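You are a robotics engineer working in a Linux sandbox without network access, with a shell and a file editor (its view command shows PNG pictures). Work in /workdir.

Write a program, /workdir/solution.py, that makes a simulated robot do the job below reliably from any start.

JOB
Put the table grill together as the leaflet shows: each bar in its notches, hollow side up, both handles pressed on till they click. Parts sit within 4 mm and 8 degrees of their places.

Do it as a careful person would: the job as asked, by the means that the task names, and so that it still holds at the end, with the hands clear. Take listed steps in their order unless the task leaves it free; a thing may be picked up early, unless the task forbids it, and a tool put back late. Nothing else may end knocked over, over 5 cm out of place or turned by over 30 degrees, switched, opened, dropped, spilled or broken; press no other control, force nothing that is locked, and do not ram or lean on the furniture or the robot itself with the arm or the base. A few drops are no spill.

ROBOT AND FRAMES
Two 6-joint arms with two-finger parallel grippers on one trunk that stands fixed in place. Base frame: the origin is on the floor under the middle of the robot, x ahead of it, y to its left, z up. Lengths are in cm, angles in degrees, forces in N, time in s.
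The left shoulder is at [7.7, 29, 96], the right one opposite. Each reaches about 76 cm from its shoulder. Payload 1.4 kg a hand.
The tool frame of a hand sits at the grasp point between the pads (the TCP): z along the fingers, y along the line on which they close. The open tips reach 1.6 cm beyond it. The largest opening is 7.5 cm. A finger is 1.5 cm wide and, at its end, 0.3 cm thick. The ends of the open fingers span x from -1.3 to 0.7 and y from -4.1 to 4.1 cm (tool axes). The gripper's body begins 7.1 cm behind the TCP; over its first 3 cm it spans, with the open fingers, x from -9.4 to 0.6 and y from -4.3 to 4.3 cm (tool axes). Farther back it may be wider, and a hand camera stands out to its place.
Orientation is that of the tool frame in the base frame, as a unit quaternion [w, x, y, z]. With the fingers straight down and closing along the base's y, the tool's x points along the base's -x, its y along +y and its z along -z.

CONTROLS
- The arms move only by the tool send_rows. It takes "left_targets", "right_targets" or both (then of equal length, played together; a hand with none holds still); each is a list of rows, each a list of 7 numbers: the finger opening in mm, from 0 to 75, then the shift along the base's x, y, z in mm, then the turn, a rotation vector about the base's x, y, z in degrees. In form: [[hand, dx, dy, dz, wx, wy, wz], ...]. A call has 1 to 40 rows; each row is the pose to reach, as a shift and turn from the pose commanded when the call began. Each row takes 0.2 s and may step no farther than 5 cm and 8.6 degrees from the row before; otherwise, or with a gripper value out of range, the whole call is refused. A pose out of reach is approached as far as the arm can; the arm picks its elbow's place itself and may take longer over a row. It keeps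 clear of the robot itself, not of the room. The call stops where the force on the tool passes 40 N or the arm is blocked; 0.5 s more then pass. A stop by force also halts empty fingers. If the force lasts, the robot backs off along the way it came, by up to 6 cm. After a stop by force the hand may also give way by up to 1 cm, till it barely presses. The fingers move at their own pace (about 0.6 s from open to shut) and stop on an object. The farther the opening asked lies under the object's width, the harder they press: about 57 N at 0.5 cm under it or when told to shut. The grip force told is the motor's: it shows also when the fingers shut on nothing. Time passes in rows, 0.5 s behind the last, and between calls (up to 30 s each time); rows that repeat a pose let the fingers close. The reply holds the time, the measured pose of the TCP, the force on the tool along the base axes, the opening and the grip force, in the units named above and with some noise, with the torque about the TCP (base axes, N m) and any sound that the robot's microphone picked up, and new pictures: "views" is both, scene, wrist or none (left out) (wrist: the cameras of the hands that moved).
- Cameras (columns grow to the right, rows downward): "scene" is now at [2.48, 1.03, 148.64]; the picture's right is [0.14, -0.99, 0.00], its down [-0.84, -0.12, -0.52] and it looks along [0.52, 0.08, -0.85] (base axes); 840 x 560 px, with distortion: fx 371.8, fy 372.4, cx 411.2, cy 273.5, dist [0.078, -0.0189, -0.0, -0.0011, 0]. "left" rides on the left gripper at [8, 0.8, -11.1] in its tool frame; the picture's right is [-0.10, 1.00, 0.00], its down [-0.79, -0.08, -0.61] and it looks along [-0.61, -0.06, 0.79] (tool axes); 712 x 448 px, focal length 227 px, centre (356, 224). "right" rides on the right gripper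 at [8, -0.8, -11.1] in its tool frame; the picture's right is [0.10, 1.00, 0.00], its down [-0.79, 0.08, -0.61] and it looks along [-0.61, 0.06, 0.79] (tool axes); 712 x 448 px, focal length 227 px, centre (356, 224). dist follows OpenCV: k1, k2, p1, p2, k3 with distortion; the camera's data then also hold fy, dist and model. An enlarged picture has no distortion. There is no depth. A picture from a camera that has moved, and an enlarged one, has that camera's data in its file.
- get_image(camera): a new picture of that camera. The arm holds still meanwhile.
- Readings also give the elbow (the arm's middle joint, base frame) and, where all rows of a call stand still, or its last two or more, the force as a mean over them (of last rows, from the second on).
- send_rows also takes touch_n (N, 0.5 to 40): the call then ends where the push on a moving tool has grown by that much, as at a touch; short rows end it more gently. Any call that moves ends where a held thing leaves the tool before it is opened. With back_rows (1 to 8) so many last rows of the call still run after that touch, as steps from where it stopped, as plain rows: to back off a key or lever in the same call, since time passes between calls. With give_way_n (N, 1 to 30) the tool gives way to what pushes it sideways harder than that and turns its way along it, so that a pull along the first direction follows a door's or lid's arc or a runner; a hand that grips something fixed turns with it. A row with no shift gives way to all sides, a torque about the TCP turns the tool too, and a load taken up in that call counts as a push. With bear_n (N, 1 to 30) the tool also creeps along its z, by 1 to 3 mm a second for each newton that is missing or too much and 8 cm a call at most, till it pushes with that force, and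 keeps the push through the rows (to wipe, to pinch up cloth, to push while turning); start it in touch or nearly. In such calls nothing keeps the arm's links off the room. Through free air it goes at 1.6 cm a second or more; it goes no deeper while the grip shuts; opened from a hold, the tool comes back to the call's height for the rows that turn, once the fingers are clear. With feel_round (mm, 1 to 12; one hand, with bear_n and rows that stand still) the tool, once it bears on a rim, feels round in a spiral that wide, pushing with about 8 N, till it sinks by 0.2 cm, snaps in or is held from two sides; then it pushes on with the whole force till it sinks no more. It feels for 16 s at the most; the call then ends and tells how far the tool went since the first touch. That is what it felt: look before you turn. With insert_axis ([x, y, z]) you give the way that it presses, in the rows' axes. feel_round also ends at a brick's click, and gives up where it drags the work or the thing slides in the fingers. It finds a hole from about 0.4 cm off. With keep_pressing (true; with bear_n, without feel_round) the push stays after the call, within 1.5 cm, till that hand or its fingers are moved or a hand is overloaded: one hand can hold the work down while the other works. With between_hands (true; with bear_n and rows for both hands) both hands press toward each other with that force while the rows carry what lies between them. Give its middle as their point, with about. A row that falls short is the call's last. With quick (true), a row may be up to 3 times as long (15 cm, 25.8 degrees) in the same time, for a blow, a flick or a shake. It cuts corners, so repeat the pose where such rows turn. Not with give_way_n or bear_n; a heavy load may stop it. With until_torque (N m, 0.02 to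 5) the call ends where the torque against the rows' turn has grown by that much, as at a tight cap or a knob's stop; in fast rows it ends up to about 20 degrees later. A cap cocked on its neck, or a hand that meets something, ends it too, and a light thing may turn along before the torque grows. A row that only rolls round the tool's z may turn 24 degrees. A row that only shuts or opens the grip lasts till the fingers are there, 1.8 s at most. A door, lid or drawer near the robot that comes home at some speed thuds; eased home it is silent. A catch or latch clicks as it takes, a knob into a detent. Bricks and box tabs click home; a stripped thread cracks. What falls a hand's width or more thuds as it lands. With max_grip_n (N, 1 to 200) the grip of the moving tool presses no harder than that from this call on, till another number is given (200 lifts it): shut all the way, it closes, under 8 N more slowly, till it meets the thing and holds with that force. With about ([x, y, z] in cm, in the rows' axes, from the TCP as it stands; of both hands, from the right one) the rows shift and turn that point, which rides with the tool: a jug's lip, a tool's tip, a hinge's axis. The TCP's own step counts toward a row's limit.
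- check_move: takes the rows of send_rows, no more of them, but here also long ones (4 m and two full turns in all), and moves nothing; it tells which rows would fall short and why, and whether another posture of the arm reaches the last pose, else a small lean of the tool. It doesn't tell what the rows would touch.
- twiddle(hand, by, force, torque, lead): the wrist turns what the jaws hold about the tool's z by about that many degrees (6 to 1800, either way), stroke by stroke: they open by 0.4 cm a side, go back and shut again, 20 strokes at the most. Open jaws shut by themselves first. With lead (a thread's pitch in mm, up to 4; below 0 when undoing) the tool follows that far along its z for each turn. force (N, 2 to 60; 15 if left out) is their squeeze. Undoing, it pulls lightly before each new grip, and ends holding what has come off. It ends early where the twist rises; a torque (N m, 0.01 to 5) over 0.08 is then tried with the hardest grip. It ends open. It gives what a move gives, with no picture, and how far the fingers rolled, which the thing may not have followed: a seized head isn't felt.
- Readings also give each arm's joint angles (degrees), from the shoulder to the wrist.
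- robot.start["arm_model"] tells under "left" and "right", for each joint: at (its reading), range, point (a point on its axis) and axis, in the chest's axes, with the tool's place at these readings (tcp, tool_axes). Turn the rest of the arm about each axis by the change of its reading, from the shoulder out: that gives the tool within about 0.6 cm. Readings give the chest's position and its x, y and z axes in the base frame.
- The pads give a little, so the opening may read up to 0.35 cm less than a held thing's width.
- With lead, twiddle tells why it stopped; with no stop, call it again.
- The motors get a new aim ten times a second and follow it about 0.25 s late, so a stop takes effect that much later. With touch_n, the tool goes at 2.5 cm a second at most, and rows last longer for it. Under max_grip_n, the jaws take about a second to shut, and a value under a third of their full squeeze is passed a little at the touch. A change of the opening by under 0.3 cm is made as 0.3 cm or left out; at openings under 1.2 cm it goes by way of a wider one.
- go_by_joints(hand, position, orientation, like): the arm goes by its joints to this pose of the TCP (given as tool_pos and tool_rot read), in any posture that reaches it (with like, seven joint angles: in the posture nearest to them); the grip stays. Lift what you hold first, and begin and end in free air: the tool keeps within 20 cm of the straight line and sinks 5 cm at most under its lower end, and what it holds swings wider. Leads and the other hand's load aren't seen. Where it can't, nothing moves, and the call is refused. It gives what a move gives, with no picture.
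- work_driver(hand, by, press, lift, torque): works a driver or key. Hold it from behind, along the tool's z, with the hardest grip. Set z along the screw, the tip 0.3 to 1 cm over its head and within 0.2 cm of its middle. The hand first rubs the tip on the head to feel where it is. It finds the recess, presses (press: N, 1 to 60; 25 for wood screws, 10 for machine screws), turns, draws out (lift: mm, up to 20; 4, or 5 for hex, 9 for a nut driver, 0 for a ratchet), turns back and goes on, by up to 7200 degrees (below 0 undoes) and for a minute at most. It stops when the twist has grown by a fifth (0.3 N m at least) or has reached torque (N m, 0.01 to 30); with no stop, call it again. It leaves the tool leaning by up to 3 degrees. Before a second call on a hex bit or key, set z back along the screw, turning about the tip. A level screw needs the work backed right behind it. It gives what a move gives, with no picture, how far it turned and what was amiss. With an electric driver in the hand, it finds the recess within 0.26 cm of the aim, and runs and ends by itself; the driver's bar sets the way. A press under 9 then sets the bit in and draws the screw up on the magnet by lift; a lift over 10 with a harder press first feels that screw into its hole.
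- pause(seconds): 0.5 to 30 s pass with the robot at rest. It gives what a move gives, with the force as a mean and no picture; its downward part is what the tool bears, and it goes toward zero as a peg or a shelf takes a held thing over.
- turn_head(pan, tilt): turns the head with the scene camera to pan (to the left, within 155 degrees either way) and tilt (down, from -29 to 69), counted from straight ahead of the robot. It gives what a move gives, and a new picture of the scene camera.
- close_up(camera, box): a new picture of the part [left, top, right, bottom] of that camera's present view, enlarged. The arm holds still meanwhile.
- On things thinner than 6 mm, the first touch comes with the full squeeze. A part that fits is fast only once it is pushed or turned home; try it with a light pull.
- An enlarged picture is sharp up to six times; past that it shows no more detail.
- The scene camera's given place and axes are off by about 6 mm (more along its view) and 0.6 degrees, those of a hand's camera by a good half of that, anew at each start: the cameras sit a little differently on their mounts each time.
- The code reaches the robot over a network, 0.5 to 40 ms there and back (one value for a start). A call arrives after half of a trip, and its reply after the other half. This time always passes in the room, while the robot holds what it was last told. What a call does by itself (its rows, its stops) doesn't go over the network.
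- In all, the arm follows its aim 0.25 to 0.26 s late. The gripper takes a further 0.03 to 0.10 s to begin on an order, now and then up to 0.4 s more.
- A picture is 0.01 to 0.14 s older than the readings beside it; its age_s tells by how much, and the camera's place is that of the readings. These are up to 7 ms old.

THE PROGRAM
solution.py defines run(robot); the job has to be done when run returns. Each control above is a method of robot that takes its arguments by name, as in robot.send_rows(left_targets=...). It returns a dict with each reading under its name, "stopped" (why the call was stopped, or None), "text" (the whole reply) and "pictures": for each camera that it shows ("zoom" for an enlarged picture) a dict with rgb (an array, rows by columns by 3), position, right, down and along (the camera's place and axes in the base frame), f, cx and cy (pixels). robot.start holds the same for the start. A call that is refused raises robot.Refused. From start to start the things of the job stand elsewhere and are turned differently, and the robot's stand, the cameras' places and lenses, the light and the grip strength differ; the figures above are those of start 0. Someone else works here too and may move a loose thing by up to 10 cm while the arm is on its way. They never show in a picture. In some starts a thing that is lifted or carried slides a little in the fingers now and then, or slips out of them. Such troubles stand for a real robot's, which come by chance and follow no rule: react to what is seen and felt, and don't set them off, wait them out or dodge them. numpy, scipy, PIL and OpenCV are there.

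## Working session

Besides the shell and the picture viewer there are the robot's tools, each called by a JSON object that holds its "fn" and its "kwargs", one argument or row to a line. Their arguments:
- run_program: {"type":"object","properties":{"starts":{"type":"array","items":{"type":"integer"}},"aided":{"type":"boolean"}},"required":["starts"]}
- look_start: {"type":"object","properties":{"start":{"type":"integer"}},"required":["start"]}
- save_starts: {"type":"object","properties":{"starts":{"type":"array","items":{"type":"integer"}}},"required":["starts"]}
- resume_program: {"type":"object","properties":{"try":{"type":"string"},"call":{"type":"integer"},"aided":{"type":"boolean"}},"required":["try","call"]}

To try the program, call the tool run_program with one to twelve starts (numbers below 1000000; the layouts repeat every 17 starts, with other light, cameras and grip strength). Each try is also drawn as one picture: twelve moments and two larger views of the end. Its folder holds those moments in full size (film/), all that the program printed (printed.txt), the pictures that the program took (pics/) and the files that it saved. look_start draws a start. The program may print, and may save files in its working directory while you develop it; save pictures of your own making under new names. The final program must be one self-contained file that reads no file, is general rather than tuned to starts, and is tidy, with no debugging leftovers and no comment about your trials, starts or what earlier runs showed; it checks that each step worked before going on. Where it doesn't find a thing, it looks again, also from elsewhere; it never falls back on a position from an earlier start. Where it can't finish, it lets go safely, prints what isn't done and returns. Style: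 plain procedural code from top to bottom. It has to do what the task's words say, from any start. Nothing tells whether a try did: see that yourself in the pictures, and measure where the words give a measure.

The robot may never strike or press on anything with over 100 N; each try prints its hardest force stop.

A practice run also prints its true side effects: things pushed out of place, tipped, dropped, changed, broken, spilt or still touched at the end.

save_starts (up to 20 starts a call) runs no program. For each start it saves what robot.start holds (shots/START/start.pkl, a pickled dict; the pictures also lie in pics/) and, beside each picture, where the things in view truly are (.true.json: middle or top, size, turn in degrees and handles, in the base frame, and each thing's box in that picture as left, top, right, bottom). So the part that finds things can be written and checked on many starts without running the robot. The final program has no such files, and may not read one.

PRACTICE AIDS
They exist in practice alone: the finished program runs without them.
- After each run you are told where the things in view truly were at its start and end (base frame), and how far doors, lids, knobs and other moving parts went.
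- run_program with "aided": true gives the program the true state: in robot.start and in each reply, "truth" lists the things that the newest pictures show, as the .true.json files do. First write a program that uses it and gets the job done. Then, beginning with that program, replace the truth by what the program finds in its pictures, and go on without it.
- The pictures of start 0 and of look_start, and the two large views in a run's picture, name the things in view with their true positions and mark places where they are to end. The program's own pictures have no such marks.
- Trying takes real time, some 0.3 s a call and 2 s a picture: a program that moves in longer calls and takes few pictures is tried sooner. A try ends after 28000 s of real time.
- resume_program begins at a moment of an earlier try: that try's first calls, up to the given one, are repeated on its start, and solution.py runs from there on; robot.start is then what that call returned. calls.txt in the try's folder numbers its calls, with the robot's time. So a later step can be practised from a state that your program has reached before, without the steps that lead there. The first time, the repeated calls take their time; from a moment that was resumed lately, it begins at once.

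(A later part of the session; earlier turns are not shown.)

```bash
cd /workdir && cat src/p3.py; cat dev/tail.py; cat mk.sh; cat dev/lg.sh
```

```text
# ---------------------------------------------------------------- the survey by the head camera

CELL = .25
GRID = np.stack(np.meshgrid(np.arange(22, 94, CELL), np.arange(-60, 66, CELL), indexing='ij'), 2)
ON_TABLE = (.6, .6, .06, .3, .3, 5)  # likely errors of a part that lies flat
ASKEW = (.7, .7, .7, 7, 7, 5)  # and of one that lies on something


def grid_at(height):
    return np.dstack([GRID, np.full(GRID.shape[:2], TABLE + height)])


def top_view(view, layer, height):
    """A layer of the picture as seen from above, true for things at this height over the table."""
    pixels = np.float32(project(view, grid_at(height)))
    return cv2.remap(layer, pixels, None, cv2.INTER_LINEAR, borderMode=cv2.BORDER_REPLICATE)


def enlarged(robot, whole, corners):
    """An enlarged picture of the head camera that covers these points."""
    pixels = project(whole, corners)
    low, high = np.maximum(pixels.min(0), 0), np.minimum(pixels.max(0), whole['size'])
    return robot.close_up(camera='scene', box=[int(v) for v in (*low, *high)])['pictures']['zoom']


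def stitched(tiles):
    """Joins enlarged pictures that were taken from one place."""
    f = max(tile['f'] for tile in tiles)
    corners = np.array([(np.array([u, v]) - (tile['cx'], tile['cy'])) * f / tile['f']
                        for tile in tiles for u, v in ((0, 0), tile['rgb'].shape[1::-1])])
    centre, size = -corners.min(0), np.ptp(corners, axis=0).astype(int)
    total, weights = 0, 1e-6
    for tile in tiles:
        scale = f / tile['f']
        shift = centre - .5 - scale * (np.array([tile['cx'], tile['cy']]) - .5)
        ramp = np.minimum(np.arange(tile['rgb'].shape[1]), np.arange(tile['rgb'].shape[1])[::-1]) + 1.
        layers = np.float32(np.dstack([tile['rgb'], np.ones(tile['rgb'].shape[:2])]) * ramp[:, None])
        layers = cv2.warpAffine(layers, np.column_stack([scale * np.eye(2), shift]), tuple(size), flags=cv2.INTER_CUBIC)
        total, weights = total + layers[..., :3], weights + np.maximum(layers[..., 3:], 0)
    return dict(tiles[0], rgb=np.clip(total / weights, 0, 255), f=f, cx=centre[0], cy=centre[1])


def colour_layers(view):
    """How much each pixel looks like steel, copper or black paint, judged against the table's wood."""
    image = view['image']
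    warmth, light = image[..., 0] - image[..., 2], image[..., 1]
    warmth, light = (layer - np.median(top_view(view, layer, 0)[40:170, 110:390]) for layer in (warmth, light))
    steel, copper = np.clip(-warmth / .15 - .3, 0, 1), np.clip(warmth / .15 - .6, 0, 1)
    black = steel * np.clip(-light / .3 - .7, 0, 1)
    odd = np.maximum(steel, copper) > .8
    wood = cv2.erode(np.uint8(top_view(view, np.float32(~odd & (light > -.3)), 0) > .5), np.ones((5, 5), np.uint8))
    labels, stats = cv2.connectedComponentsWithStats(wood)[1:3]
    large = (wood > 0) & (stats[labels, cv2.CC_STAT_AREA] > stats[1:, cv2.CC_STAT_AREA].max() / 10)
    return {'grill': black, 'pan': steel, 'grate': steel, 'gutter': steel, 'bar': steel,
            'cup': copper, 'handle': copper, 'odd': odd, 'dim': light < -.12,
            'table': silhouette(wood.shape[::-1], [np.argwhere(large)[:, ::-1]])}


def silhouette(size, outlines):
    mask = np.zeros(size[::-1], np.uint8)
    for pixels in outlines:
        cv2.fillConvexPoly(mask, cv2.convexHull(np.int32(pixels * 8)), 1, shift=3)
    return mask


def covered(view, kind, place):
    return silhouette(view['size'], [project(view, apply(place, solid)) for solid in SHAPES[kind]['solids']])


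def unexplained(view, things):
    """The pixels that belong to none of these things."""
    known = sum(covered(view, thing['kind'], thing['pose']) for thing in things)
    return cv2.dilate(known, np.ones((7, 7), np.uint8)) == 0


def contrast_mask(mask, width):
    """Weights that take the mean inside the mask less the mean of a band around it."""
    band = cv2.dilate(mask, np.ones((2 * width + 1,) * 2, np.uint8)) - mask
    return np.float32(mask / max(mask.sum(), 1) - band / max(band.sum(), 1))


def guesses(view, kind, colours, table):
    """Poses on the table where the colours suit this kind of part, best first."""
    height, eye = (6 if kind == 'grill' else 1.3), view['pose'][:3, 3]
    top = top_view(view, colours, height)
    half = int((SHAPES[kind]['radius'] + 3) / CELL)
    yaws = {'grill': range(-40, 41, 5), 'cup': [0], 'handle': range(0, 180, 20)}.get(kind, range(0, 180, 4))
    scores = []
    for yaw in yaws:
        rays = [apply(resting(kind, 55, 0, yaw), solid) - eye for solid in SHAPES[kind]['solids']]
        shadows = [eye + ray * (TABLE + height - eye[2]) / ray[:, 2:] - (55, 0, 0) for ray in rays]
        mask = silhouette((2 * half + 1,) * 2, [shadow[:, 1::-1] / CELL + half for shadow in shadows])
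        scores.append(cv2.filter2D(top, -1, contrast_mask(mask, 4)))
    best, which = np.max(scores, 0) * table * (GRID[..., 0] < 88), np.argmax(scores, 0)
    found = []
    while best.max() > .25 and len(found) < COUNTS[kind] + (4 if kind in LONG else 2):
        cell = np.unravel_index(best.argmax(), best.shape)
        found.append(resting(kind, *GRID[cell], yaws[which[cell]]))
        outline = (apply(found[-1], SHAPES[kind]['corners'])[:, :2] - GRID[0, 0]) / CELL
        best[cv2.dilate(silhouette(best.shape[::-1], [outline[:, ::-1]]), np.ones((7, 7), np.uint8)) > 0] = 0
    return found


def obstacle_points(view, layers, things):
    """Points on whatever else stands on the table: columns that are unlike bare wood from foot to top."""
    unknown = unexplained(view, things)
    tops = cv2.morphologyEx(np.float32(layers['odd'] & unknown), cv2.MORPH_OPEN, np.ones((7, 7), np.uint8))
    sides = np.float32((layers['odd'] | layers['dim']) & unknown)
    standing, heights = layers['table'] > 0, np.zeros(GRID.shape[:2])
    for height in np.arange(0, 8.1, .5):
        standing &= top_view(view, sides, height) > .5
        heights[standing & (top_view(view, tops, height) > .5)] = height
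    heights, cells = cv2.dilate(heights, np.ones((3, 3), np.uint8))[::3, ::3], GRID[::3, ::3]
    return np.vstack([np.column_stack([cells[heights > drop], TABLE + heights[heights > drop] - drop])
                      for drop in np.arange(0, 8, 1.5)])


def new_thing(kind, place):
    return {'kind': kind, 'pose': place, 'slot': None}


def bodies_of(things):
    return [(SHAPES[thing['kind']], thing['pose']) for thing in things]


def assembly(world):
    """The grill and the parts that sit in it."""
    return [thing for thing in world['things'] if thing['kind'] == 'grill' or thing['slot'] is not None]


def head_view(robot, world, pan):
    """One large picture of the table, with the camera's pose trued up on the grill, and the grill's pose."""
    world['head'] = make_view(robot.turn_head(pan=pan, tilt=55)['pictures']['scene'])
    view = make_view(stitched([enlarged(robot, world['head'], box((24, 95), ys, (TABLE,)))
                               for ys in ((0, 66), (-60, 8))]))
    known, bodies, layers = world['things'][0]['pose'], bodies_of(assembly(world)), colour_layers(view)
    fits = [fit(view, [(shape, guess @ inv(known) @ place) for shape, place in bodies], guess, (1, 1, 1.2, .8, .8, 3))
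            for guess in [known, *guesses(view, 'grill', layers['grill'], layers['table'])]]
    seen, score = max(fits, key=second)
    if score < .5:
        raise Trouble('the grill is not to be seen')
    grill = resting('grill', *seen[:2, 3], yaw_of(seen))
    view['pose'] = world['head']['pose'] = grill @ inv(seen) @ view['pose']
    return view, grill


def overlap(kind, place, other):
    """Whether a part at this place would share its room with another thing."""
    points = apply(inv(other['pose']) @ place, SHAPES[kind]['points'])
    corners = SHAPES[other['kind']]['corners']
    return ((points > corners.min(0) - .2) & (points < corners.max(0) + .2)).all(1).mean() > .3


def best_lie(view, kind, place, screens):
    """The most likely pose for a part about here, which may lie any way up, flat or askew."""
    x, y, _ = apply(place, SHAPES[kind]['middle'])
    starts = [resting(kind, x, y, yaw_of(place) + turn, roll) for roll in ROLLS[kind]
              for turn in (range(0, 180, 30) if kind in ROUND and roll % 180 else [0])]
    tries = [(start, ON_TABLE, 1) for start in starts]
    tries += [(moved(start, (0, 0, 1)), ASKEW, .7) for start in starts if kind not in ROUND]
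    fits = [(fit_part(view, kind, start, spread, screens)[0], trust) for start, spread, trust in tries]
    return max(fits, key=lambda item: item[1] * evidence(view, kind, item[0], screens))[0]


def find_on_table(view, layers, things, fallen):
    """Adds the parts that are still missing from things: those that lie as usual, or else those that fell."""
    screens, unknown, candidates = bodies_of(things), unexplained(view, things), []
    for kind in missing(things):
        colours = layers[kind] * unknown if fallen else layers[kind]
        for guess in guesses(view, kind, colours, layers['table']):
            if fallen:
                place = best_lie(view, kind, guess, screens)
                score = match(view, SHAPES[kind], place, screens)
            else:
                place, score = max((fit_part(view, kind, moved(guess, (0, 0, 0, 0, 0, turn)), ON_TABLE, screens)
                                    for turn in ((0, 180) if kind == 'handle' else (0,))), key=second)
            colour = (contrast_mask(covered(view, kind, place), 6) * colours).sum()
            if score > .52 and score + colour > 1.13 or fallen and score > .65 and colour > .15:
                candidates.append((score + colour, kind, place))
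    for _, kind, place in sorted(candidates, key=first, reverse=True):
        if kind in missing(things) and not any(overlap(kind, place, other) for other in things[1:]):
            things.append(new_thing(kind, place))


def missing(things):
    return [kind for kind, count in COUNTS.items() if sum(thing['kind'] == kind for thing in things) < count]


# ---- practice only
import time as _t, pickle as _pk
_L=open('log.txt','w');_S={'n':0,'view':None,'t0':_t.time(),'t':0,'truth':None}
np.set_printoptions(precision=2,suppress=True,linewidth=200)
def LOG(*a): print('%4d %4d'%(_t.time()-_S['t0'],_S['t']),*a,file=_L,flush=True)
def _name(shape): return next((k for k,v in SHAPES.items() if v is shape),'x')
def _flush():
    v=_S['view']
    if v is not None and v.get('_items'):
        sc=2 if v['size'][0]<900 else 1
        im=np.clip(np.exp(v['image'])-20,0,255);im=(255*(im/255)**.65).astype(np.uint8)[:,:,::-1];im=cv2.resize(im,None,fx=sc,fy=sc,interpolation=cv2.INTER_CUBIC)
        for px,col in v['_items']:
            for u,w in px: cv2.circle(im,(int(round(((u+.5)*sc-.5)*8)),int(round(((w+.5)*sc-.5)*8))),7,col,-1,cv2.LINE_AA,3)
        cv2.imwrite('v%03d.jpg'%v['_n'],im,[cv2.IMWRITE_JPEG_QUALITY,88])
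_mv=make_view
def make_view(p):
    v=_mv(p);v['_p']=dict(p,rgb=np.uint8(p['rgb']));v['_f']=[];v['_n']=_S['n'];v['_items']=[];_S['view']=v;return v
_fit=fit
def fit(view,bodies,frame,spread,screens=(),rough=True,outline_only=False):
    f,s=_fit(view,bodies,frame,spread,screens,rough,outline_only)
    if not np.any(spread): pass
    elif not _S.get('quiet'):
        _S['view']=view;view['_f'].append(dict(cam=view['pose'],bodies=[(_name(a),b) for a,b in bodies],frame=frame,spread=spread,screens=[(_name(a),b) for a,b in screens],out=f,score=s,gap=_S.get('gap')));_pk.dump((view['_p'],view['_f'],_S['truth']),open('f%03d.pkl'%view['_n'],'wb'))
        ch=f@inv(frame);e=visible_edges(view,[(a,ch@b) for a,b in bodies],screens,outline_only)
        LOG('  v%03d fit'%view['_n'],_name(bodies[0][0]),len(bodies),'%.2f'%s,len(e),step_between(frame,f))
        if s>.3: view['_items'].append((project(view,e[:,:3]),(0,0,255) if _name(bodies[0][0])=='grill' else (0,255,0)));_S['view']=view;_flush()
    return f,s
_fot=find_on_table
def find_on_table(view,layers,things,fallen):
    _S['quiet']=1;n=len(things);m=missing(things)
    if not fallen and _S.get('keep'): _pk.dump((view['_p'],view['pose'],things,_S['truth']),open('s%03d.pkl'%view['_n'],'wb'))
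    _fot(view,layers,things,fallen);_S['quiet']=0
    if not m: return
    view['_items']+=[(project(view,visible_edges(view,bodies_of([t]))[:,:3]),(255,255,0)) for t in things[n:]];_S['view']=view;_flush()
    LOG('FALLEN' if fallen else 'table',' '.join('%s(%.0f,%.0f,%.0f%s)'%(t['kind'][:3],*t['pose'][:2,3],yaw_of(t['pose']),' r%.0f'%_roll(t['pose']) if abs(_roll(t['pose']))>5 else '') for t in things[:1]+things[n:]),'MISSING' if missing(things) else '',*missing(things))
def _desc(T):
    y,l,p=Rotation.from_matrix(T[:3,:3]).as_euler('ZXY',degrees=True);return '(%.1f %.1f %.1f y%d t%d l%d)'%(*T[:3,3],round(y),round(180-p%360),round(l))
_pm=plan_move
def plan_move(world,thing,goal,*a):
    L=_pm(world,thing,goal,*a)
    LOG('PLAN',thing['kind'],'%.1f'%L['cost'],*((L['arm']['name'],_desc(L['take']),_desc(L['leave']),'stopover'*int(L['stopover'])) if np.isfinite(L['cost']) else ()));return L
_gl=glide
def glide(robot,arm,joints,*a,**k):
    goal=carried(arm,joints);b=step_between(carried(arm),goal);q=arm['joints'];_gl(robot,arm,joints,*a,**k);LOG('    glide',b[:3],'left',step_between(carried(arm),goal)[:3],'want',joints-q,'short',joints-arm['joints'])
_tr=approach
def approach(robot,world,arm,goal):
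    _S['rt']=[];_tr(robot,world,arm,goal);LOG('   travel',_desc(goal),step_between(true_pose(arm),goal),'q',arm['joints'].round(),*_S['rt'][-2:])
_rt=route
def route(arm,goal,level,points):
    r=_rt(arm,goal,level,points);_S['rt'].append('L%.1f:%.1f'%(level-TABLE,r[0]));return r
_sf=set_fingers
def set_fingers(robot,arm,o):
    _sf(robot,arm,o);LOG('  fingers',o,arm['gap'],_S['last'][arm['name']+'_grasp_force'])
_lo=locate
def locate(arm,*a):
    p=true_pose(arm);_S['gap']=arm['gap'];r=_lo(arm,*a);_D.append(dict(t='loc',arm=arm['name'],q=arm['joints'],pose=true_pose(arm),n=_S['n'],k=len(a[2])));LOG('   locate',step_between(p,true_pose(arm)),'err',arm['error']);return r
_D=[]
_dr=drive
def drive(robot,arm,path,free=True):
    q,c,x=arm['joints'],arm['command'],arm['extra'].copy();_dr(robot,arm,path,free)
    _D.append(dict(t='drv',arm=arm['name'],q0=q,c0=c,path=np.array(path),x=x,hold=arm['hold'],m=arm['motors'],q=arm['joints'],free=free,load=arm['load'] and arm['load']['kind'],n=_S['n'],F=_S['last'][arm['name']+'_ft_force']))
def _cmp(k,P,grill):
    T=_S['truth']
    if T and any(t['name']=='table grill' for t in T):
        g=[t for t in T if t['name']=='table grill'][0];G=flat(*g['centre'][:2],TABLE,g['yaw']+90)@flat(2.45,0,0)
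        c=apply(inv(grill)@P,np.array([0,0,{'pan':1.075,'grate':1.15,'cup':1.75,'gutter':.8,'bar':1.06,'handle':0}[k]]))
        u=min([(norm(apply(inv(G),np.array(t['centre']))-c),i) for i,t in enumerate(T) if t['name'].split()[-1]==k],default=None)
        if u: t=T[u[1]];return 'est %s est-true %s yaw %.0f/%.0f tilt %.0f/%.0f'%(c,c-apply(inv(G),np.array(t['centre'])),(yaw_of(inv(grill)@P)+45)%90-45,(t['yaw']-g['yaw']+45)%90-45,np.degrees(np.arccos(min(1,P[2,2]))),t['tilt'])
    return 'est %s tilt %.0f'%((inv(grill)@P)[:3,3],np.degrees(np.arccos(min(1,P[2,2]))))
_ll=look_at_load
def look_at_load(robot,arm,lm,*a):
    h=arm['hold'];_ll(robot,arm,lm,*a);LOG('  LOAD',_S['n'],_cmp(arm['load']['kind'],carried(arm),lm[0]['pose']),'slid %.1f %.0f'%(norm(step_between(h,arm['hold'])[:3]),norm(step_between(h,arm['hold'])[3:])))
_sw=sits_well
def sits_well(robot,arm,thing,goal,lm):
    r=_sw(robot,arm,thing,goal,lm);LOG('  SITS',r,_S['n'],thing['kind'],_cmp(thing['kind'],thing['pose'],lm[0]['pose']),'%.2f %.2f %.2f'%tuple(f['score'] for f in _S['view']['_f'][-3:]));return r
_pd=push_down
def push_down(robot,arm,f):
    a=carried(arm)[:3,3];_pd(robot,arm,f);LOG('  PUSH',f,a,carried(arm)[:3,3]-a,'clicked'*arm['clicked'])
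_pa=plan_access
def plan_access(w,t):
    y=_pa(w,t);LOG('ACCESS',*(('%.1f'%y['cost'],[_desc(x) for x in y['path'][::max(1,len(y['path'])-1)]],[(b['kind'],b['pose'][:2,3]) for b in y['blockers']]) if y else ()));return y
def _roll(P): return np.degrees(np.arctan2(P[2,1],P[2,2]))
def _true(t):
    T=[u for u in _S['truth'] or [] if u['name'].split()[-1]==t['kind']];u=min(T,key=lambda u:norm(u['centre']-t['pose'][:3,3]),default=None)
    return u and (u['centre'],u['tilt'])
_fh=inspect
def inspect(robot,w,t):
    a=t['pose'];_S['quiet']=1;_S['lk']=[];r=_fh(robot,w,t);_S['quiet']=0;v=_S['view']
    _pk.dump((v['_p'],w['head']['pose'],dict(t,pose=a),all_but(w['things'],t),_S['truth']),open('z%03d.pkl'%v['_n'],'wb'))
    v['_items'].append((project(v,visible_edges(v,bodies_of([t]))[:,:3]),(255,255,0)));_flush()
    LOG('  INSPECT',v['_n'],t['kind'],t['pose'][:3,3],'roll %.0f -> %.0f'%(_roll(a),_roll(t['pose'])),_true(t),*['%.0f:%.0f'%x for x in sorted(_S['lk'],key=lambda x:-x[1])[:6]]);return r
_lk=evidence
def evidence(view,kind,place,screens):
    r=_lk(view,kind,place,screens);_S.setdefault('lk',[]).append((_roll(place),r));return r
_lg=let_go
def let_go(arm):
    c=carried(arm);t=_lg(arm);LOG('  LETGO',t['kind'],c[:3,3]);return t
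_wo=way_out
def way_out(w,a):
    r=_wo(w,a)
    if r: LOG('  WAYOUT',step_between(true_pose(a),r[-1])[:3])
    return r
_lw=lower
def lower(robot,arm,goal,nudge,lm):
    r=_lw(robot,arm,goal,nudge,lm);LOG('  LOWER',r,arm['load']['kind'],nudge[:2],step_between(goal,carried(arm)));return r
_print=print
def print(*a,**k):
    _print(*a,**k)
    if 'file' not in k: LOG('PRINT',*a)
class _R:
    def __init__(s,r): s.r=r;s.start=r.start;s.Refused=r.Refused
    def __getattr__(s,n):
        f=getattr(s.r,n)
        def g(*a,**k):
            r=f(*a,**k);_S['n']+=1;_S['t']=r.get('t',_S['t']);_S['last']=r
            if 'truth' in r and n in('get_image','turn_head'): _S['truth']=r['truth']
            x=[l for l in r['text'].split('\n') if any(w in l for w in('sound','click','thud','heard','out of reach'))]
            if x or r.get('stopped'): LOG('  ##',_S['n'],r.get('stopped'),*x)
            if _S.get('verbose') and n=='send_rows':
                h='left' if 'left_targets' in k else 'right';LOG('    ',_S['n'],r[h+'_tool_pos'],r[h+'_ft_force'],r[h+'_joint angles'],r[h+'_opening'])
            return r
        return g
_adv=advance
def advance(robot,world,slot):
    LOG('=== slot',slot,SLOTS[slot][0],'call',_S['n']);_pk.dump(world|{'head':{k:v for k,v in world['head'].items() if k in('pose','f','centre','size')}},open('w%03d.pkl'%_S['n'],'wb'));return _adv(robot,world,slot)
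_run=run
def run(robot):
    try: _run(_R(robot))
    finally: _pk.dump(_D,open('D.pkl','wb'))
    LOG('END')
#!/bin/bash
# usage: mk.sh [extra python lines]
cd /workdir; for f in src/p?.py; do cat $f; echo; echo; done | cat -s > /tmp/a.py; python - <<'P'
import glob
open('/workdir/solution.py','w').write('\n\n\n'.join(open(f).read().strip('\n') for f in sorted(glob.glob('/workdir/src/p?.py')))+'\n')
P
if [ "$1" != final ]; then cat dev/tail.py >> solution.py; echo -e "$1" >> solution.py; fi
python -m py_compile solution.py && wc -l solution.py
#!/bin/bash
# lg.sh run_start slotregex [pattern]
d=$(ls -d /workdir/runs/*${1%_*}_start${1#*_}); awk -v s="=== slot ($2) " '/=== slot/{on=($0~s)} on' $d/log.txt | cut -c11- | grep -E "${3:-===|PLAN|LOAD|PRINT|##|fingers|SITS|PUSH|ACCESS|FACE|LETGO}" | sed -E 's/ +/ /g; s/\[ /[/g' | cut -c1-150
```

```bash
cd /workdir && cat src/p1.py src/p2.py
```

```text
"""Assembles the table grill: ash pan, coal grate, grease cup, gutter, six bars, two handles.

The head camera finds the parts. The hand cameras match edge models of them to
guide each grasp and each placing. Lengths are in cm, angles in degrees, and a
pose is a 4 x 4 matrix in the base frame.
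"""
import functools
import itertools
import operator

import cv2
import numpy as np
from numpy.linalg import inv, norm
from scipy.spatial import ConvexHull
from scipy.spatial.transform import Rotation

TABLE = 74.0
RANDOM = np.random.default_rng(0)
first, second = operator.itemgetter(0), operator.itemgetter(1)


class Trouble(Exception):
    """A step did not go as planned."""


# ---------------------------------------------------------------- poses

def pose(place=(0, 0, 0), turn=(0, 0, 0)):
    matrix = np.eye(4)
    matrix[:3, :3] = Rotation.from_rotvec(np.radians(turn)).as_matrix()
    matrix[:3, 3] = place
    return matrix


def flat(x, y, z, yaw=0.0):
    return pose((x, y, z), (0, 0, yaw))


def yaw_of(matrix):
    return np.degrees(np.arctan2(matrix[1, 0], matrix[0, 0]))


def moved(matrix, step):
    """The pose shifted by step[:3] and turned about its own origin by step[3:]."""
    result = pose(turn=step[3:] if len(step) > 3 else (0, 0, 0)) @ matrix
    result[:3, 3] = matrix[:3, 3] + step[:3]
    return result


def step_between(start, end):
    turn = Rotation.from_matrix(end[:3, :3] @ start[:3, :3].T).as_rotvec()
    return np.r_[end[:3, 3] - start[:3, 3], np.degrees(turn)]


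def apply(matrix, points):
    return points @ matrix[:3, :3].T + matrix[:3, 3]


# ---------------------------------------------------------------- shapes, as lists of convex solids

def box(xs, ys, zs):
    return np.array(list(itertools.product(xs, ys, zs)), float)


def prism(xs, outline):
    return np.array([(x, y, z) for x in xs for y, z in outline], float)


def rod(x, y, profile, sides=24):
    angles = np.arange(sides) * 2 * np.pi / sides
    return np.array([(x + r * np.cos(a), y + r * np.sin(a), z) for r, z in profile for a in angles])


def ring(x, y, radii, zs, sides=24, arc=(0, 360)):
    """Pieces of a round wall; each overlaps the next, so that the outside counts as smooth."""
    angles = np.radians(arc[0] + np.arange(sides + 2) * (arc[1] - arc[0]) / sides)
    return [np.array([(x + r * np.cos(a), y + r * np.sin(a), z)
                      for r, count in zip(radii, (2, 3)) for z in zs for a in angles[i:i + count]])
            for i in range(sides)]


def tray(half_x, half_y, height, wall, corner):
    x, y = half_x - corner, half_y - corner
    solids = [box((-x, x), (-half_y, half_y), (0, .2)), box((-half_x, half_x), (-y, y), (0, .2))]
    for k in (1, -1):
        solids += [box((k * (half_x - wall), k * half_x), (-y, y), (0, height)),
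                   box((-x, x), (k * (half_y - wall), k * half_y), (0, height))]
    for i, (cx, cy) in enumerate([(x, y), (-x, y), (-x, -y), (x, -y)]):
        solids += ring(cx, cy, (corner - wall, corner), (0, height), 4, (90 * i, 90 * i + 90))
    return solids


NOTCHES = (np.arange(6) - 2.5) * 3.6
RIM = 10.5


def grill_shape():
    """The origin is on the table under the middle of the body; the cup holder points to -x."""
    solids = [box((-7.9, 7.9), (-11.2, 11.2), (3.5, 3.9)), box((-12.8, -7.9), (-2.6, 2.6), (2.6, 3.0)),
              box((-7.95, -7.8), (3.4, 9.03), (4.5, 5.9))] + ring(-10.3, 0, (2.2, 2.38), (3.0, 3.7))
    for k in (1, -1):
        wall = (k * 7.52, k * 7.9)
        solids += [box((-7.9, 7.9), (k * 10.82, k * 11.2), (3.5, RIM)),
                   box(wall, (-11.2, 11.2), (3.5, 9.42)),
                   box((-7.52, 7.52), (k * 9.0, k * 10.82), (3.9, 6.3)),
                   box((k * 6.05, k * 7.4), (-4.9, 4.9), (3.9, 4.7)),
                   box((-1.7, 1.7), (k * 11.2, k * 16), (7.0, 7.4)),
                   rod(0, k * 14.33, [(.4, 7.4), (.4, 9.2), (.25, 9.4)], 16),
                   box((-11.1, -7.9), (k * 9.02, k * 11.1), (6.8, 7.12)),
                   box((-11.1, -10.83), (k * 9.02, k * 11.1), (6.8, 7.94)),
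                   box((-11.1, -7.9), (k * 10.78, k * 11.1), (6.8, 7.94))]
        solids += [prism(wall, [(y, 9.42), (y + 1.08, RIM), (y + 2.52, RIM), (y + 3.6, 9.42)])
                   for y in NOTCHES[:-1]]
        for j in (1, -1):
            solids += [prism(wall, [(j * 9, 9.42), (j * 10.08, RIM), (j * 11.2, RIM), (j * 11.2, 9.42)]),
                       rod(j * 6.2, k * 9.5, [(.8, 0), (.8, .4)], 16),
                       box((j * 5.6, j * 6.8), (k * 8.9, k * 10.1), (.4, 3.5))]
    return solids


def grate_shape():
    return ([box((k * 6.1, k * 7.1), (-10.4, 10.4), (0, .33)) for k in (1, -1)]
            + [box((-6.1, 6.1), (y - .4, y + .4), (0, .33)) for y in range(-10, 11, 2)]
            + [box((-.41, .41), (-2.38, 2.38), (.33, 2.3))])


def bar_shape():
    solids = []
    for k in (1, -1):
        solids += [prism((-9.5, 9.5), [(k * .82, 2.12), (k * 1.025, 2.12), (k * 1.025, 1.31), (k * .82, 1.45)]),
                   prism((-9.5, 9.5), [(k * 1.025, 1.31), (k * .82, 1.45), (0, .7), (0, .34)])]
        solids += [prism((j * 6.95, j * 7.26), [(0, 0), (k * 1.025, 0), (k * 1.025, 1.31), (0, .34)]) for j in (1, -1)]
    return solids


def finger_shapes(opening):
    """Both fingers in the tool frame."""
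    tip = [(x, y, z) for x, z in ((.62, 1.42), (-.67, 1.59), (-1.15, .6)) for y in (0, .2)]
    middle = box((.62, -3.07), (0, .84), (-1.7,))
    root = box((.62, -5.6), (0, 2.48), (-5.4,))
    return [(solid + (0, opening / 2 + .06, 0)) * (1, k, 1)
            for k in (1, -1) for solid in (np.vstack([tip, middle]), np.vstack([middle, root]))]


def depth(shape, points):
    """How far each point lies outside the shape; negative inside."""
    planes = shape['planes']
    return np.maximum.reduceat(points @ planes[:, :3].T + planes[:, 3], shape['starts'], 1).min(1)


def make_shape(solids, spacing=.5):
    """Bounding planes of the solids, and short pieces of those edges that show from outside."""
    planes, starts, rows = [], [], []
    for corners in solids:
        hull = ConvexHull(corners)
        faces = hull.equations
        starts.append(len(planes))
        planes += list(faces[np.unique(faces.round(4), axis=0, return_index=True)[1]])
        for face, (triangle, neighbours) in enumerate(zip(hull.simplices, hull.neighbors)):
            for k, other in enumerate(neighbours):
                if other > face and faces[face, :3] @ faces[other, :3] < .9999:
                    a, b = corners[np.delete(triangle, k)]
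                    count = max(1, round(norm(b - a) / spacing))
                    rows += [np.r_[a + (b - a) * (i + .5) / count, (b - a) / count, faces[face, :3], faces[other, :3]]
                             for i in range(count)]
    rows = np.array(sorted(rows, key=lambda row: -row[6:9] @ row[9:]))
    rows = rows[np.unique(rows[:, :3].round(2), axis=0, return_index=True)[1]]
    shape = {'solids': solids, 'corners': np.vstack(solids), 'planes': np.array(planes), 'starts': np.array(starts)}
    points, along, normal, normal2 = np.split(rows, 4, axis=1)
    across = np.cross(along, normal) / norm(along, axis=1)[:, None]
    filled = sum(depth(shape, points + .03 * (np.cos(a) * normal + np.sin(a) * across)) < 1e-6
                 for a in (np.arange(24) + .5) * np.pi / 12)
    smooth = (normal * normal2).sum(1) > .9
    keep = np.where(smooth, filled <= 12, (abs(filled - 12) > 1) & (filled < 24))
    shape.update(points=points[keep], along=along[keep], normal=normal[keep], normal2=normal2[keep],
                 smooth=smooth[keep], radius=norm(points, axis=1).max(),
                 middle=np.array([0, 0, points[:, 2].min() + points[:, 2].max()]) / 2)
    return shape


# A handle has its origin at its middle and its bore towards -z; all others at their underside.
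SHAPES = {
    'grill': make_shape(grill_shape()),
    'pan': make_shape(tray(5.75, 8.7, 1.8, .14, .65) + [box((-.27, .27), (-2.5, 2.5), (.2, 2.15))]),
    'grate': make_shape(grate_shape()),
    'cup': make_shape(ring(0, 0, (1.8, 1.97), (.5, 3.5)) + [rod(0, 0, [(1.83, 0), (1.97, .5), (1.97, .52)])], .3),
    'gutter': make_shape(tray(10.5, 1.2, 1.6, .11, .3), .4),
    'bar': make_shape(bar_shape(), .4),
    'handle': make_shape([rod(0, 0, [(1.4, -2.3), (1.4, -.2)]), rod(0, 0, [(.5, -2.35), (.5, -2.2)], 12),
                          rod(0, 0, [(1.4, -.2), (1.49, 1.3), (1.3, 2.02), (.01, 2.3)])], .25),
}
COUNTS = {'grill': 1, 'pan': 1, 'grate': 1, 'cup': 1, 'gutter': 1, 'bar': 6, 'handle': 2}
WEIGHTS = {'pan': 2.1, 'grate': 5.0, 'cup': .4, 'gutter': .5, 'bar': 1.2, 'handle': .2}  # in N
ROUND, LONG, FLAT = ('cup', 'handle'), ('gutter', 'bar'), ('pan', 'grate')

# How a part can lie on the table, as its roll about x; the usual lie comes first.
ROLLS = {'grill': (0,), 'pan': (0,), 'grate': (0,), 'cup': (0, 90, -90, 180), 'gutter': (0, 90, -90, 180),
         'bar': (0, 90, -90, 180), 'handle': (88.5, -88.5, 0)}


def ends_of(kind):
    """The shape of a long part with only the edges at its two ends."""
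    shape = SHAPES[kind]
    keep = abs(shape['points']).max(1) > shape['points'].max() - .15
    return {**shape, **{key: shape[key][keep] for key in ('points', 'along', 'normal', 'normal2', 'smooth')}}


@functools.lru_cache
def rolled(kind, roll):
    """The pose of a rolled part with its middle over the origin and its lowest point at that level."""
    turn, shape = pose(turn=(roll, 0, 0)), SHAPES[kind]
    return moved(turn, (0, -apply(turn, shape['middle'])[1], -apply(turn, shape['corners'])[:, 2].min()))


def resting(kind, x, y, yaw, roll=None):
    """The pose of a part that lies on the table."""
    return flat(x, y, TABLE, yaw) @ rolled(kind, ROLLS[kind][0] if roll is None else roll)


# ---------------------------------------------------------------- matching edge models to pictures

def make_view(picture):
    """The camera's data, the log picture and maps of edge strength for eight directions."""
    camera = pose(picture['position'])
    axes = np.column_stack([picture['right'], picture['down'], picture['along']])
    camera[:3, :3] = Rotation.from_matrix(axes).as_matrix()
    image = cv2.GaussianBlur(np.log(np.float32(picture['rgb']) + 20), (0, 0), .8)
    noise = 3 * np.median(norm(image[::3, 1:] - image[::3, :-1], axis=2))
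    return {'pose': camera, 'image': image, 'noise': noise, 'f': picture['f'],
            'centre': np.array([picture['cx'], picture['cy']]) - .5,
            'size': np.array(image.shape[1::-1]), 'edges': {}}


def edge_maps(view, blur):
    if not view['edges']:
        dx, dy = (cv2.Sobel(view['image'], -1, k, 1 - k) / 8 for k in (1, 0))
        xx, yy, xy = (dx * dx).sum(2), (dy * dy).sum(2), (dx * dy).sum(2)
        angle = np.arctan2(2 * xy, xx - yy)
        strength = (xx + yy) / (xx + yy + view['noise'] ** 2 + .03 ** 2)
        view['edges'][0] = [strength * np.exp(4 * np.cos(angle - np.float32(k * np.pi / 4)) - 4)
                            for k in range(8)]
    if blur not in view['edges']:
        view['edges'][blur] = np.sqrt([cv2.GaussianBlur(m, (0, 0), blur) for m in view['edges'][0]])
    return view['edges'][blur]


def project(view, points):
    local = apply(inv(view['pose']), points)
    return view['centre'] + view['f'] * local[..., :2] / np.maximum(local[..., 2:], .5)


def hidden(shape, place, eye, points):
    """Which points the shape at this place hides from the eye."""
    eye, points = apply(inv(place), eye), apply(inv(place), points)
    rays = points - eye
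    nearest = np.clip(-(rays @ eye) / (rays * rays).sum(1), 0, 1)
    near = norm(eye + nearest[:, None] * rays, axis=1) < shape['radius']
    planes = shape['planes']
    slope = rays[near] @ planes[:, :3].T
    with np.errstate(all='ignore'):
        crossing = -(planes[:, :3] @ eye + planes[:, 3] + .03) / slope
    enter = np.maximum.reduceat(np.where(slope < 0, crossing, -np.inf), shape['starts'], 1)
    leave = np.minimum.reduceat(np.where(slope > 0, crossing, np.inf), shape['starts'], 1)
    near[near] = (np.maximum(enter, 0) < np.minimum(leave, 1)).any(1)
    return near


def visible_edges(view, bodies, screens=(), outline_only=False):
    """Points, three pixels apart, and directions of the edges seen on bodies, given as (shape, pose)."""
    eye, found = view['pose'][:3, 3], []
    for shape, place in bodies:
        sight = apply(inv(place), eye) - shape['points']
        outline = ((sight * shape['normal']).sum(1) > 0) != ((sight * shape['normal2']).sum(1) > 0)
        keep = outline if outline_only else outline | ~shape['smooth']
        found.append(np.hstack([apply(place, shape['points'][keep]), shape['along'][keep] @ place[:3, :3].T]))
    edges = np.vstack(found)
    edges = edges[(edges[:, :3] - eye) @ view['pose'][:3, 2] > 2]
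    ends = np.r_[0, np.cumsum(norm(project(view, edges[:, :3] + edges[:, 3:] / 2)
                                   - project(view, edges[:, :3] - edges[:, 3:] / 2), axis=1))]
    piece, part = np.divmod(np.interp(np.arange(0, ends[-1], 3), ends, np.arange(len(ends))), 1)
    edges = edges[piece.astype(int)]
    edges[:, :3] += (part[:, None] - .5) * edges[:, 3:]
    pixels = project(view, edges[:, :3])
    edges = edges[((pixels > 3) & (pixels < view['size'] - 4)).all(1)]
    for shape, place in [*screens, *bodies]:
        edges = edges[~hidden(shape, place, eye, edges[:, :3])]
    return edges


def linearise(view, edges, frame):
    """Pixels and normals of edges given in a frame, and how the pixels follow a step of that frame."""
    points = apply(frame, edges[:, :3])
    pixels = project(view, points)
    tangent = project(view, points + .01 * edges[:, 3:] @ frame[:3, :3].T) - pixels
    normal = tangent[:, ::-1] * (1, -1) / (norm(tangent, axis=1)[:, None] + 1e-9)
    shift = np.stack([project(view, points + .01 * axis) - pixels for axis in np.eye(3)], 2) / .01
    spin = np.radians(np.cross((points - frame[:3, 3])[:, None], shift))
    return pixels, normal, np.concatenate([shift, spin], 2)


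def edge_peaks(view, pixels, normal, reach):
    """Offsets and weights of the picture's edges along each normal."""
    offsets = np.arange(-reach - 1, reach + 1.01, .5)
    line = pixels[:, None] + offsets[:, None] * normal[:, None]
    profile = 0
    for side in (-1.5, 0, 1.5):
        at = np.float32(line + side * normal[:, None, ::-1] * (1, -1))
        profile += cv2.remap(view['image'], at, None, cv2.INTER_CUBIC, borderMode=cv2.BORDER_REPLICATE) / 3
    slope = norm(profile[:, 2:] - profile[:, :-2], axis=2)
    before, middle, after = slope[:, :-2], slope[:, 1:-1], slope[:, 2:]
    peak = (middle > before) & (middle >= after) & (middle > view['noise'])
    offsets = offsets[2:-2] + .25 * (before - after) / np.minimum(before - 2 * middle + after, -1e-9)
    return np.where(peak, offsets, 0), np.where(peak, middle ** 2 / (middle ** 2 + .01), 0)


def search(view, edges, frame, spread):
    """A rough match by a narrowing random search; spread holds the likely error of each coordinate."""
    edges = edges[RANDOM.permutation(len(edges))[:250]]
    pixels, normal, slopes = linearise(view, edges, frame)
    direction = np.round(np.arctan2(normal[:, 1], normal[:, 0]) * 8 / np.pi).astype(int) % 8
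    slopes = np.float32(slopes * spread).transpose(1, 2, 0)
    scale = np.sqrt((slopes ** 2).mean((0, 2)))
    tries = RANDOM.normal(size=(2500, 6)).astype(np.float32)
    for blur in (6, 6, 3, 3, 1.5, 1.5):
        u, v = (np.clip(pixels[:, k] + tries @ slopes[k] + .5, 0, view['size'][k] - 1).astype(int) for k in (0, 1))
        score = edge_maps(view, blur)[direction, v, u].mean(1) - .002 * (tries ** 2).sum(1)
        best = tries[np.argsort(-score)[:60]]
        jitter = RANDOM.normal(size=(900, 6)) * np.minimum(.7 * blur / (scale + 1e-9), .5)
        tries = np.float32(np.vstack([best, np.repeat(best, 15, 0) + jitter]))
    return moved(frame, best[0] * spread)


def refine(view, edges, frame, prior, spread, widths):
    """Gauss-Newton match with soft choice among edges; gives the frame and the share that matched."""
    for width in widths:
        pixels, normal, slopes = linearise(view, edges, frame)
        slopes = (slopes * normal[:, :, None]).sum(1) * spread
        offsets, strengths = edge_peaks(view, pixels, normal, int(3 * width + 1))
        start, step = step_between(prior, frame) / spread, np.zeros(6)
        for _ in range(4):
            weights = strengths * np.exp(-.5 * ((offsets - (slopes @ step)[:, None]) / width) ** 2)
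            total = weights.sum(1)
            wanted = (weights * offsets).sum(1) / (total + 1e-9)
            weighted = slopes.T * total / (total + .15)
            step = np.linalg.solve(weighted @ slopes + 2 * np.eye(6), weighted @ wanted - 2 * start)
        frame = moved(frame, step * spread)
    return frame, np.mean(total / (total + .15))


def fit(view, bodies, frame, spread, screens=(), rough=True, outline_only=False):
    """Moves the bodies as one, with the frame, to where the picture shows them.

    Gives the frame's new pose and the share of the edges that matched."""
    spread, prior, score = np.array(spread, float) + 1e-4, frame, 0.0
    for stage in range(0 if rough else 1, 3):
        change = frame @ inv(prior)
        edges = visible_edges(view, [(shape, change @ place) for shape, place in bodies], screens, outline_only)
        if len(edges) < 20:
            return prior, 0.0
        edges = np.hstack([apply(inv(frame), edges[:, :3]), edges[:, 3:] @ frame[:3, :3]])
        if stage == 0:
            frame = search(view, edges, frame, spread)
        else:
            frame, score = refine(view, edges, frame, prior, spread, (2.5, 1.8) if stage == 1 else (1.2, .9, .8))
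    return frame, score


def fit_part(view, kind, place, spread, screens=()):
    return fit(view, [(SHAPES[kind], place)], place, spread, screens)


def match(view, shape, place, screens):
    """The share of a shape's edges that the picture shows right at this place."""
    return fit(view, [(shape, place)], place, np.zeros(6), screens, rough=False)[1]


def drain_hole(view, place, screens):
    """1 if the gutter's drain hole shows where it should, -1 if it doesn't, and 0 if it would be hidden."""
    eye, mouths = view['pose'][:3, 3], apply(place, box((0,), (0,), (-.05, .25)))
    if any(hidden(shape, other, eye, mouths).all() for shape, other in [(SHAPES['gutter'], place), *screens]):
        return 0
    spots = box(np.linspace(-.2, .2, 9), (0,), (.1,))[:, None] + box((0, .55, -.55), (0,), (0,))
    colours = cv2.remap(view['image'], np.float32(project(view, apply(place, spots))), None, cv2.INTER_LINEAR)
    return np.sign(norm(colours[:, 1:] - colours[:, :1], axis=2).min(1).max() - .2)


def likeness(view, kind, place, screens):
    """How well the picture shows the part at this place; a long one's ends count for half."""
    shapes = [SHAPES[kind]]
    if kind in LONG and len(visible_edges(view, [(ends_of(kind), place)], screens)) >= 20:
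        shapes.append(ends_of(kind))
    return np.mean([match(view, shape, place, screens) for shape in shapes])


def evidence(view, kind, place, screens):
    """How much of the picture's detail speaks for the part at this place."""
    share = likeness(view, kind, place, screens) + (.12 * drain_hole(view, place, screens) if kind == 'gutter' else 0)
    return (share - .5) * len(visible_edges(view, [(SHAPES[kind], place)], screens))
```

```bash
cd /workdir && cat dev/x_delta.py; ls runs | tail -15; cat dev/base.py; cp -r src src_old6
```

```text
def run(robot):
    def offset(arm,tag):
        q=arm['command'];m=[]
        for s in (1,-1,1,-1):
            send(robot,arm,[q+s*3,q+s*3,q+s*2,q+s,q,q,q]);m.append(arm['motors'].copy())
        print(arm['name'],tag,step_between(forward(arm['side'],q),forward(arm['side'],np.mean(m,0))),'fric',(m[2]-m[3])/2)
    for arm in (new_arm('right',-1),):
        go_to_park(robot,arm);print(arm['motors']-PARKED);offset(arm,'first')
        go_to_park(robot,arm);offset(arm,'second')
        for d in ((.3,0,0,0,0,0),(2,-1,2,0,0,3),(10,5,-10,0,0,0)):
            send(robot,arm,[PARKED+d]*2);go_to_park(robot,arm);offset(arm,'from %s'%(d,))
        send(robot,arm,sweep(PARKED,np.array([0,20,80,60,90,0.])));offset(arm,'ahead')
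        send(robot,arm,sweep(arm['command'],np.array([0,45,45,40,90,0.])));offset(arm,'far')
023_start6
023_start7
023_start9
024_start19
024_start21
024_start22
024_start23
024_start25
024_start27
024_start28
024_start29
024_start30
024_start31
025_start1
025_start30
import pickle,glob,sys,numpy as np
exec(''.join(open(f).read()+'\n' for f in sorted(glob.glob('/workdir/src/p?.py'))))
np.set_printoptions(precision=2,suppress=True,linewidth=200)
def shp(items,gap): return [(SHAPES[n] if n!='x' else hand_shape(round(gap,1),False),p) for n,p in items]
def frames(pat):
    for f in sorted(glob.glob('/workdir/runs/%s/f[0-9]*.pkl'%pat)):
        p,F,T=pickle.load(open(f,'rb'));yield f[14:-4],p,F,T
def sub(kind,keep):
    s=SHAPES[kind];return {**s,**{k:s[k][keep] for k in ('points','along','normal','normal2','smooth')}}
```

```bash
cd /workdir && dev/lg.sh 024_21 '1' '.' | head -70; sed -n 50,62p runs/*024_start21/calls.txt | cut -c1-200
```

```text
=== slot 1 grate call 41
 INSPECT 42 grate [74.02 -17.64 73.99] roll -0 -> -1 None -1:1169 -1:1169
PLAN grate 5.9 right (73.1 -18.1 76.2 y23 t52 l1) (56.2 7.3 86.7 y33 t51 l0) stopover
 travel (44.0 -3.9 96.0 y10 t15 l0) [0.28 0.12 0.06 0.3 -0.53 0.02] q [35. 41. 52. 74. 96. 24.] L13.8:2.0
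 v046 fit x 1 0.76 136 [-0.41 0.02 -0.14 -0.23 0.1 0.08]
 v046 fit grill 13 0.77 4059 [-0.7 -0.54 0.04 5.25 -2.25 -1.67]
 locate [0.25 -0.01 -0.7 -5.25 2.25 1.67] err [0.33 1.25 0.52 2.83 2.73 -1.9 1.08 1.37 0.46]
 travel (71.2 -18.8 81.2 y23 t52 l1) [0.38 0.18 0.55 0.12 -0.93 0.15] q [5. 62. 60. 3. 73. -9.] L13.8:2.0
 v049 fit grill 13 0.80 2491 [-0.33 -0.34 0.09 -0.61 0.19 0.12]
 locate [0.34 0.32 0.02 0.61 -0.19 -0.12] err [0.66 1.27 0.18 2.72 2.68 -1.13 1.31 1.25 0.24]
 v049 fit grate 1 0.82 2092 [0. 0.01 -0.01 -0.35 -0.13 -0.35]
 v049 fit grate 1 0.82 2116 [0. 0. -0.01 -0.34 -0.12 -0.34]
 v049 fit grate 1 0.82 2102 [0. 0. -0.01 -0.36 -0.13 -0.36]
 glide [1.85 0.65 -2.09] left [-0.21 -0.1 -0.12] want [0.68 7.03 -8.39 0. 1.17 -0.17] short [-0.04 -0.17 0.25 0.52 0.06 -0.13]
 v051 fit grill 13 0.80 2780 [-0.05 -0.05 -0.08 0.09 0.12 -0.08]
 locate [0.04 0.06 0.09 -0.09 -0.12 0.08] err [0.69 1.2 0.16 2.72 2.71 -1.25 1.33 1.29 0.25]
 v051 fit grate 1 0.82 2463 [-0. 0.01 -0. -0.07 -0. -0. ]
 v051 fit grate 1 0.82 2468 [-0. 0.01 -0. -0.08 -0.01 -0.03]
 v051 fit grate 1 0.82 2455 [-0. 0.01 -0. -0.06 -0. 0. ]
 glide [0.25 -0.09 -0.1 ] left [-0.05 -0.05 -0.05] want [0. 0.32 0. -0.99 0.37 -0.24] short [0. -0.07 0.2 -0.02 0.08 -0.24]
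 glide [-0.7 -0.08 -2.44] left [0.08 0.01 0.17] want [0. 2.16 0. 0. 0. 0. ] short [0. -0.01 -0.35 0.29 0. 0. ]
 fingers 0 0.99 58.1
 ## 55 stopped in row 8 (right hand): the arm was blocked; the commanded pose is now the measured one
PRINT the right arm stopped in row 8 (right hand): the arm was blocked; the commanded pose is now the measured one
 travel (72.9 -18.1 78.6 y23 t51 l0) [-0.88 -0.19 -1.24 -0.17 2.28 -0.26] q [6. 69. 50. 4. 74. -9.] L4.5:2.0
 glide [-0.95 -0.2 -3.09] left [-0.51 0.01 -1.41] want [0. 2.63 0. 0.18 0.27 0. ] short [0. 1.39 -0.57 0.75 -0.21 0. ]
 glide [-0.51 0.01 -1.41] left [-0.17 0.02 -0.07] want [0. 1.19 0. 0.16 -0.19 0.09] short [0. -0.18 0.33 0.16 -0.1 0.09]
 glide [-0.36 -0.04 -1.06] left [-0.44 -0.05 -0.55] want [0. 0.93 0. 0. 0. 0. ] short [0. 0.22 0.03 0.93 0.01 -0. ]
 PUSH 1 [74.27 -17.63 74.23] [0.1 0.01 -0.03] 
 LETGO grate [74.37 -17.62 74.2 ]
 fingers 3 2.97 0.1
 glide [-0. 0.01 3. ] left [-0.85 -0.11 -1.16] want [0. -3.51 0. 3.51 0. 0.11] short [0. 0.43 0.01 2.33 0. -0.09]
 travel (20.6 -58.3 101.0 y-64 t11 l-3) [-0.31 -0.34 -0.6 1. 0.03 -0.31] q [-64. 9. 85. 70. 91. 1.] L13.8:2.0
 v068 fit grill 2 0.79 1628 [-0.22 -0.08 0.21 0.81 -0.31 -0.06]
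 v068 fit grill 2 0.79 1626 [-0.35 -0.88 0.2 0.85 -0.31 -1.77]
 v068 fit grill 2 0.31 1438 [2.42 -0.54 -1.89 1.3 0.09 -8.16]
 v068 fit grill 2 0.12 1695 [1.49 -2.43 -3.92 2.12 0.12 2.54]
table gri(62,16,3) cup(45,4,1) bar(46,-10,173) bar(45,-4,175) gut(37,12,98) han(36,36,-11 r89) gra(74,-18,113) han(41,28,29 r88) bar(50,36,177) bar(44
=== slot 1 grate call 68
 INSPECT 69 grate [73.96 -17.62 73.83] roll 0 -> -1 None -1:1028 -1:1023
PLAN grate 4.3 right (73.0 -18.1 76.0 y23 t52 l1) (55.9 7.4 86.7 y23 t51 l0) stopover
 travel (71.2 -18.8 81.0 y23 t52 l1) [0.35 -0.04 0.91 0.16 -1.12 -0.12] q [5. 62. 61. 3. 73. -9.] L13.8:2.0
 v072 fit grill 13 0.81 2653 [0.23 0.08 0.23 -0.28 -0.34 -0.12]
 locate [-0.25 -0.04 -0.28 0.28 0.34 0.12] err [0.63 1.25 0.4 2.71 2.37 -1.13 1.23 1.22 0.17]
 v072 fit grate 1 0.82 2245 [0. -0.02 -0. -0.16 -0.04 -0.23]
 v072 fit grate 1 0.82 2256 [0. -0.02 -0. -0.15 -0.04 -0.22]
 v072 fit grate 1 0.82 2256 [0. -0.02 -0. -0.17 -0.04 -0.25]
 glide [2.42 0.75 -1.44] left [-0.01 0.05 0.03] want [0.67 7.29 -9.78 0. 1.12 0.52] short [0.08 0.17 -0.62 0.74 0.25 0.42]
 v074 fit grill 13 0.81 2800 [-0.05 0.03 -0.13 -0.12 0.11 -0.02]
 locate [0.05 -0.03 0.17 0.12 -0.11 0.02] err [0.6 1.14 0.37 2.72 2.26 -1.07 1.23 1.19 0.19]
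 v074 fit grate 1 0.82 2489 [-0. 0. -0. -0.06 -0.01 -0.04]
 v074 fit grate 1 0.82 2463 [-0. 0. -0. -0.05 -0. -0.03]
 v074 fit grate 1 0.82 2475 [-0. 0. -0. -0.05 -0. -0.02]
 glide [0.45 0.11 -0.02] left [-0.31 -0.02 -0.62] want [0. 0.52 0. -2.03 0. 0.81] short [0. 0.28 0.35 0.21 0.01 0.2 ]
 glide [-0.33 -0.02 -0.62] left [0.01 -0. -0.15] want [0. 0.37 0. 0.7 0. 0.18] short [0. 0.3 -0.36 0.19 0. -0.02]
 glide [-0.73 -0.08 -2.53] left [0.02 0. 0.39] want [0. 2.24 0. 0. 0. 0. ] short [0. -0.58 0.41 -0.05 0. 0. ]
 glide [0.3 0.03 0.26] left [0.12 0.01 0.1 ] want [0. 0. 0. -0.95 0. 0. ] short [0. 0. 0.03 -0.43 0. -0. ]
 fingers 0 0.99 58.5
 ## 80 stopped in row 8 (right hand): the arm was blocked; the commanded pose is now the measured one
PRINT the right arm stopped in row 8 (right hand): the arm was blocked; the commanded pose is now the measured one
 ## 81 stopped in row 12 (right hand): the arm was blocked; the commanded pose is now the measured one
PRINT the right arm stopped in row 12 (right hand): the arm was blocked; the commanded pose is now the measured one
 travel (73.0 -18.1 78.5 y23 t53 l1) [-0.72 -0.17 -0.97 -0.35 1.94 -0.01] q [6. 69. 51. 2. 74. -9.] L4.5:2.0
 glide [-0.8 -0.18 -2.72] left [-0.91 -0.17 -0.96] want [0. 2.36 0. 0. 0.21 -0.25] short [0. -0.12 0.94 1.42 0.18 -0.05]
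 glide [-0.89 -0.16 -1.05] left [-0.35 -0.1 -0.07] want [0. 0.32 0. 2.25 0.18 0. ] short [0. -0.3 0.06 1.27 0.18 0. ]
 ## 85 stopped in row 4 (right hand): the arm was blocked; the commanded pose is now the measured one
PRINT the right arm stopped in row 4 (right hand): the arm was blocked; the commanded pose is now the measured one
 ## 86 stopped in row 11 (right hand): the arm was blocked; the commanded pose is now the measured one
PRINT the right arm stopped in row 11 (right hand): the arm was blocked; the commanded pose is now the measured one
 travel (73.0 -18.1 78.5 y23 t53 l1) [-0.54 -0.08 -0.72 -0.42 1.77 -0.03] q [6. 69. 52. 1. 74. -9.] L4.5:2.0
50 92.9 s send_rows
51 93.0 s get_image
52 95.3 s send_rows
53 97.1 s send_rows
54 98.2 s send_rows
55 100.9 s send_rows
56 103.6 s send_rows
57 105.8 s send_rows
58 107.3 s send_rows
59 108.6 s send_rows
60 110.9 s send_rows
61 112.0 s send_rows
62 114.0 s send_rows
```

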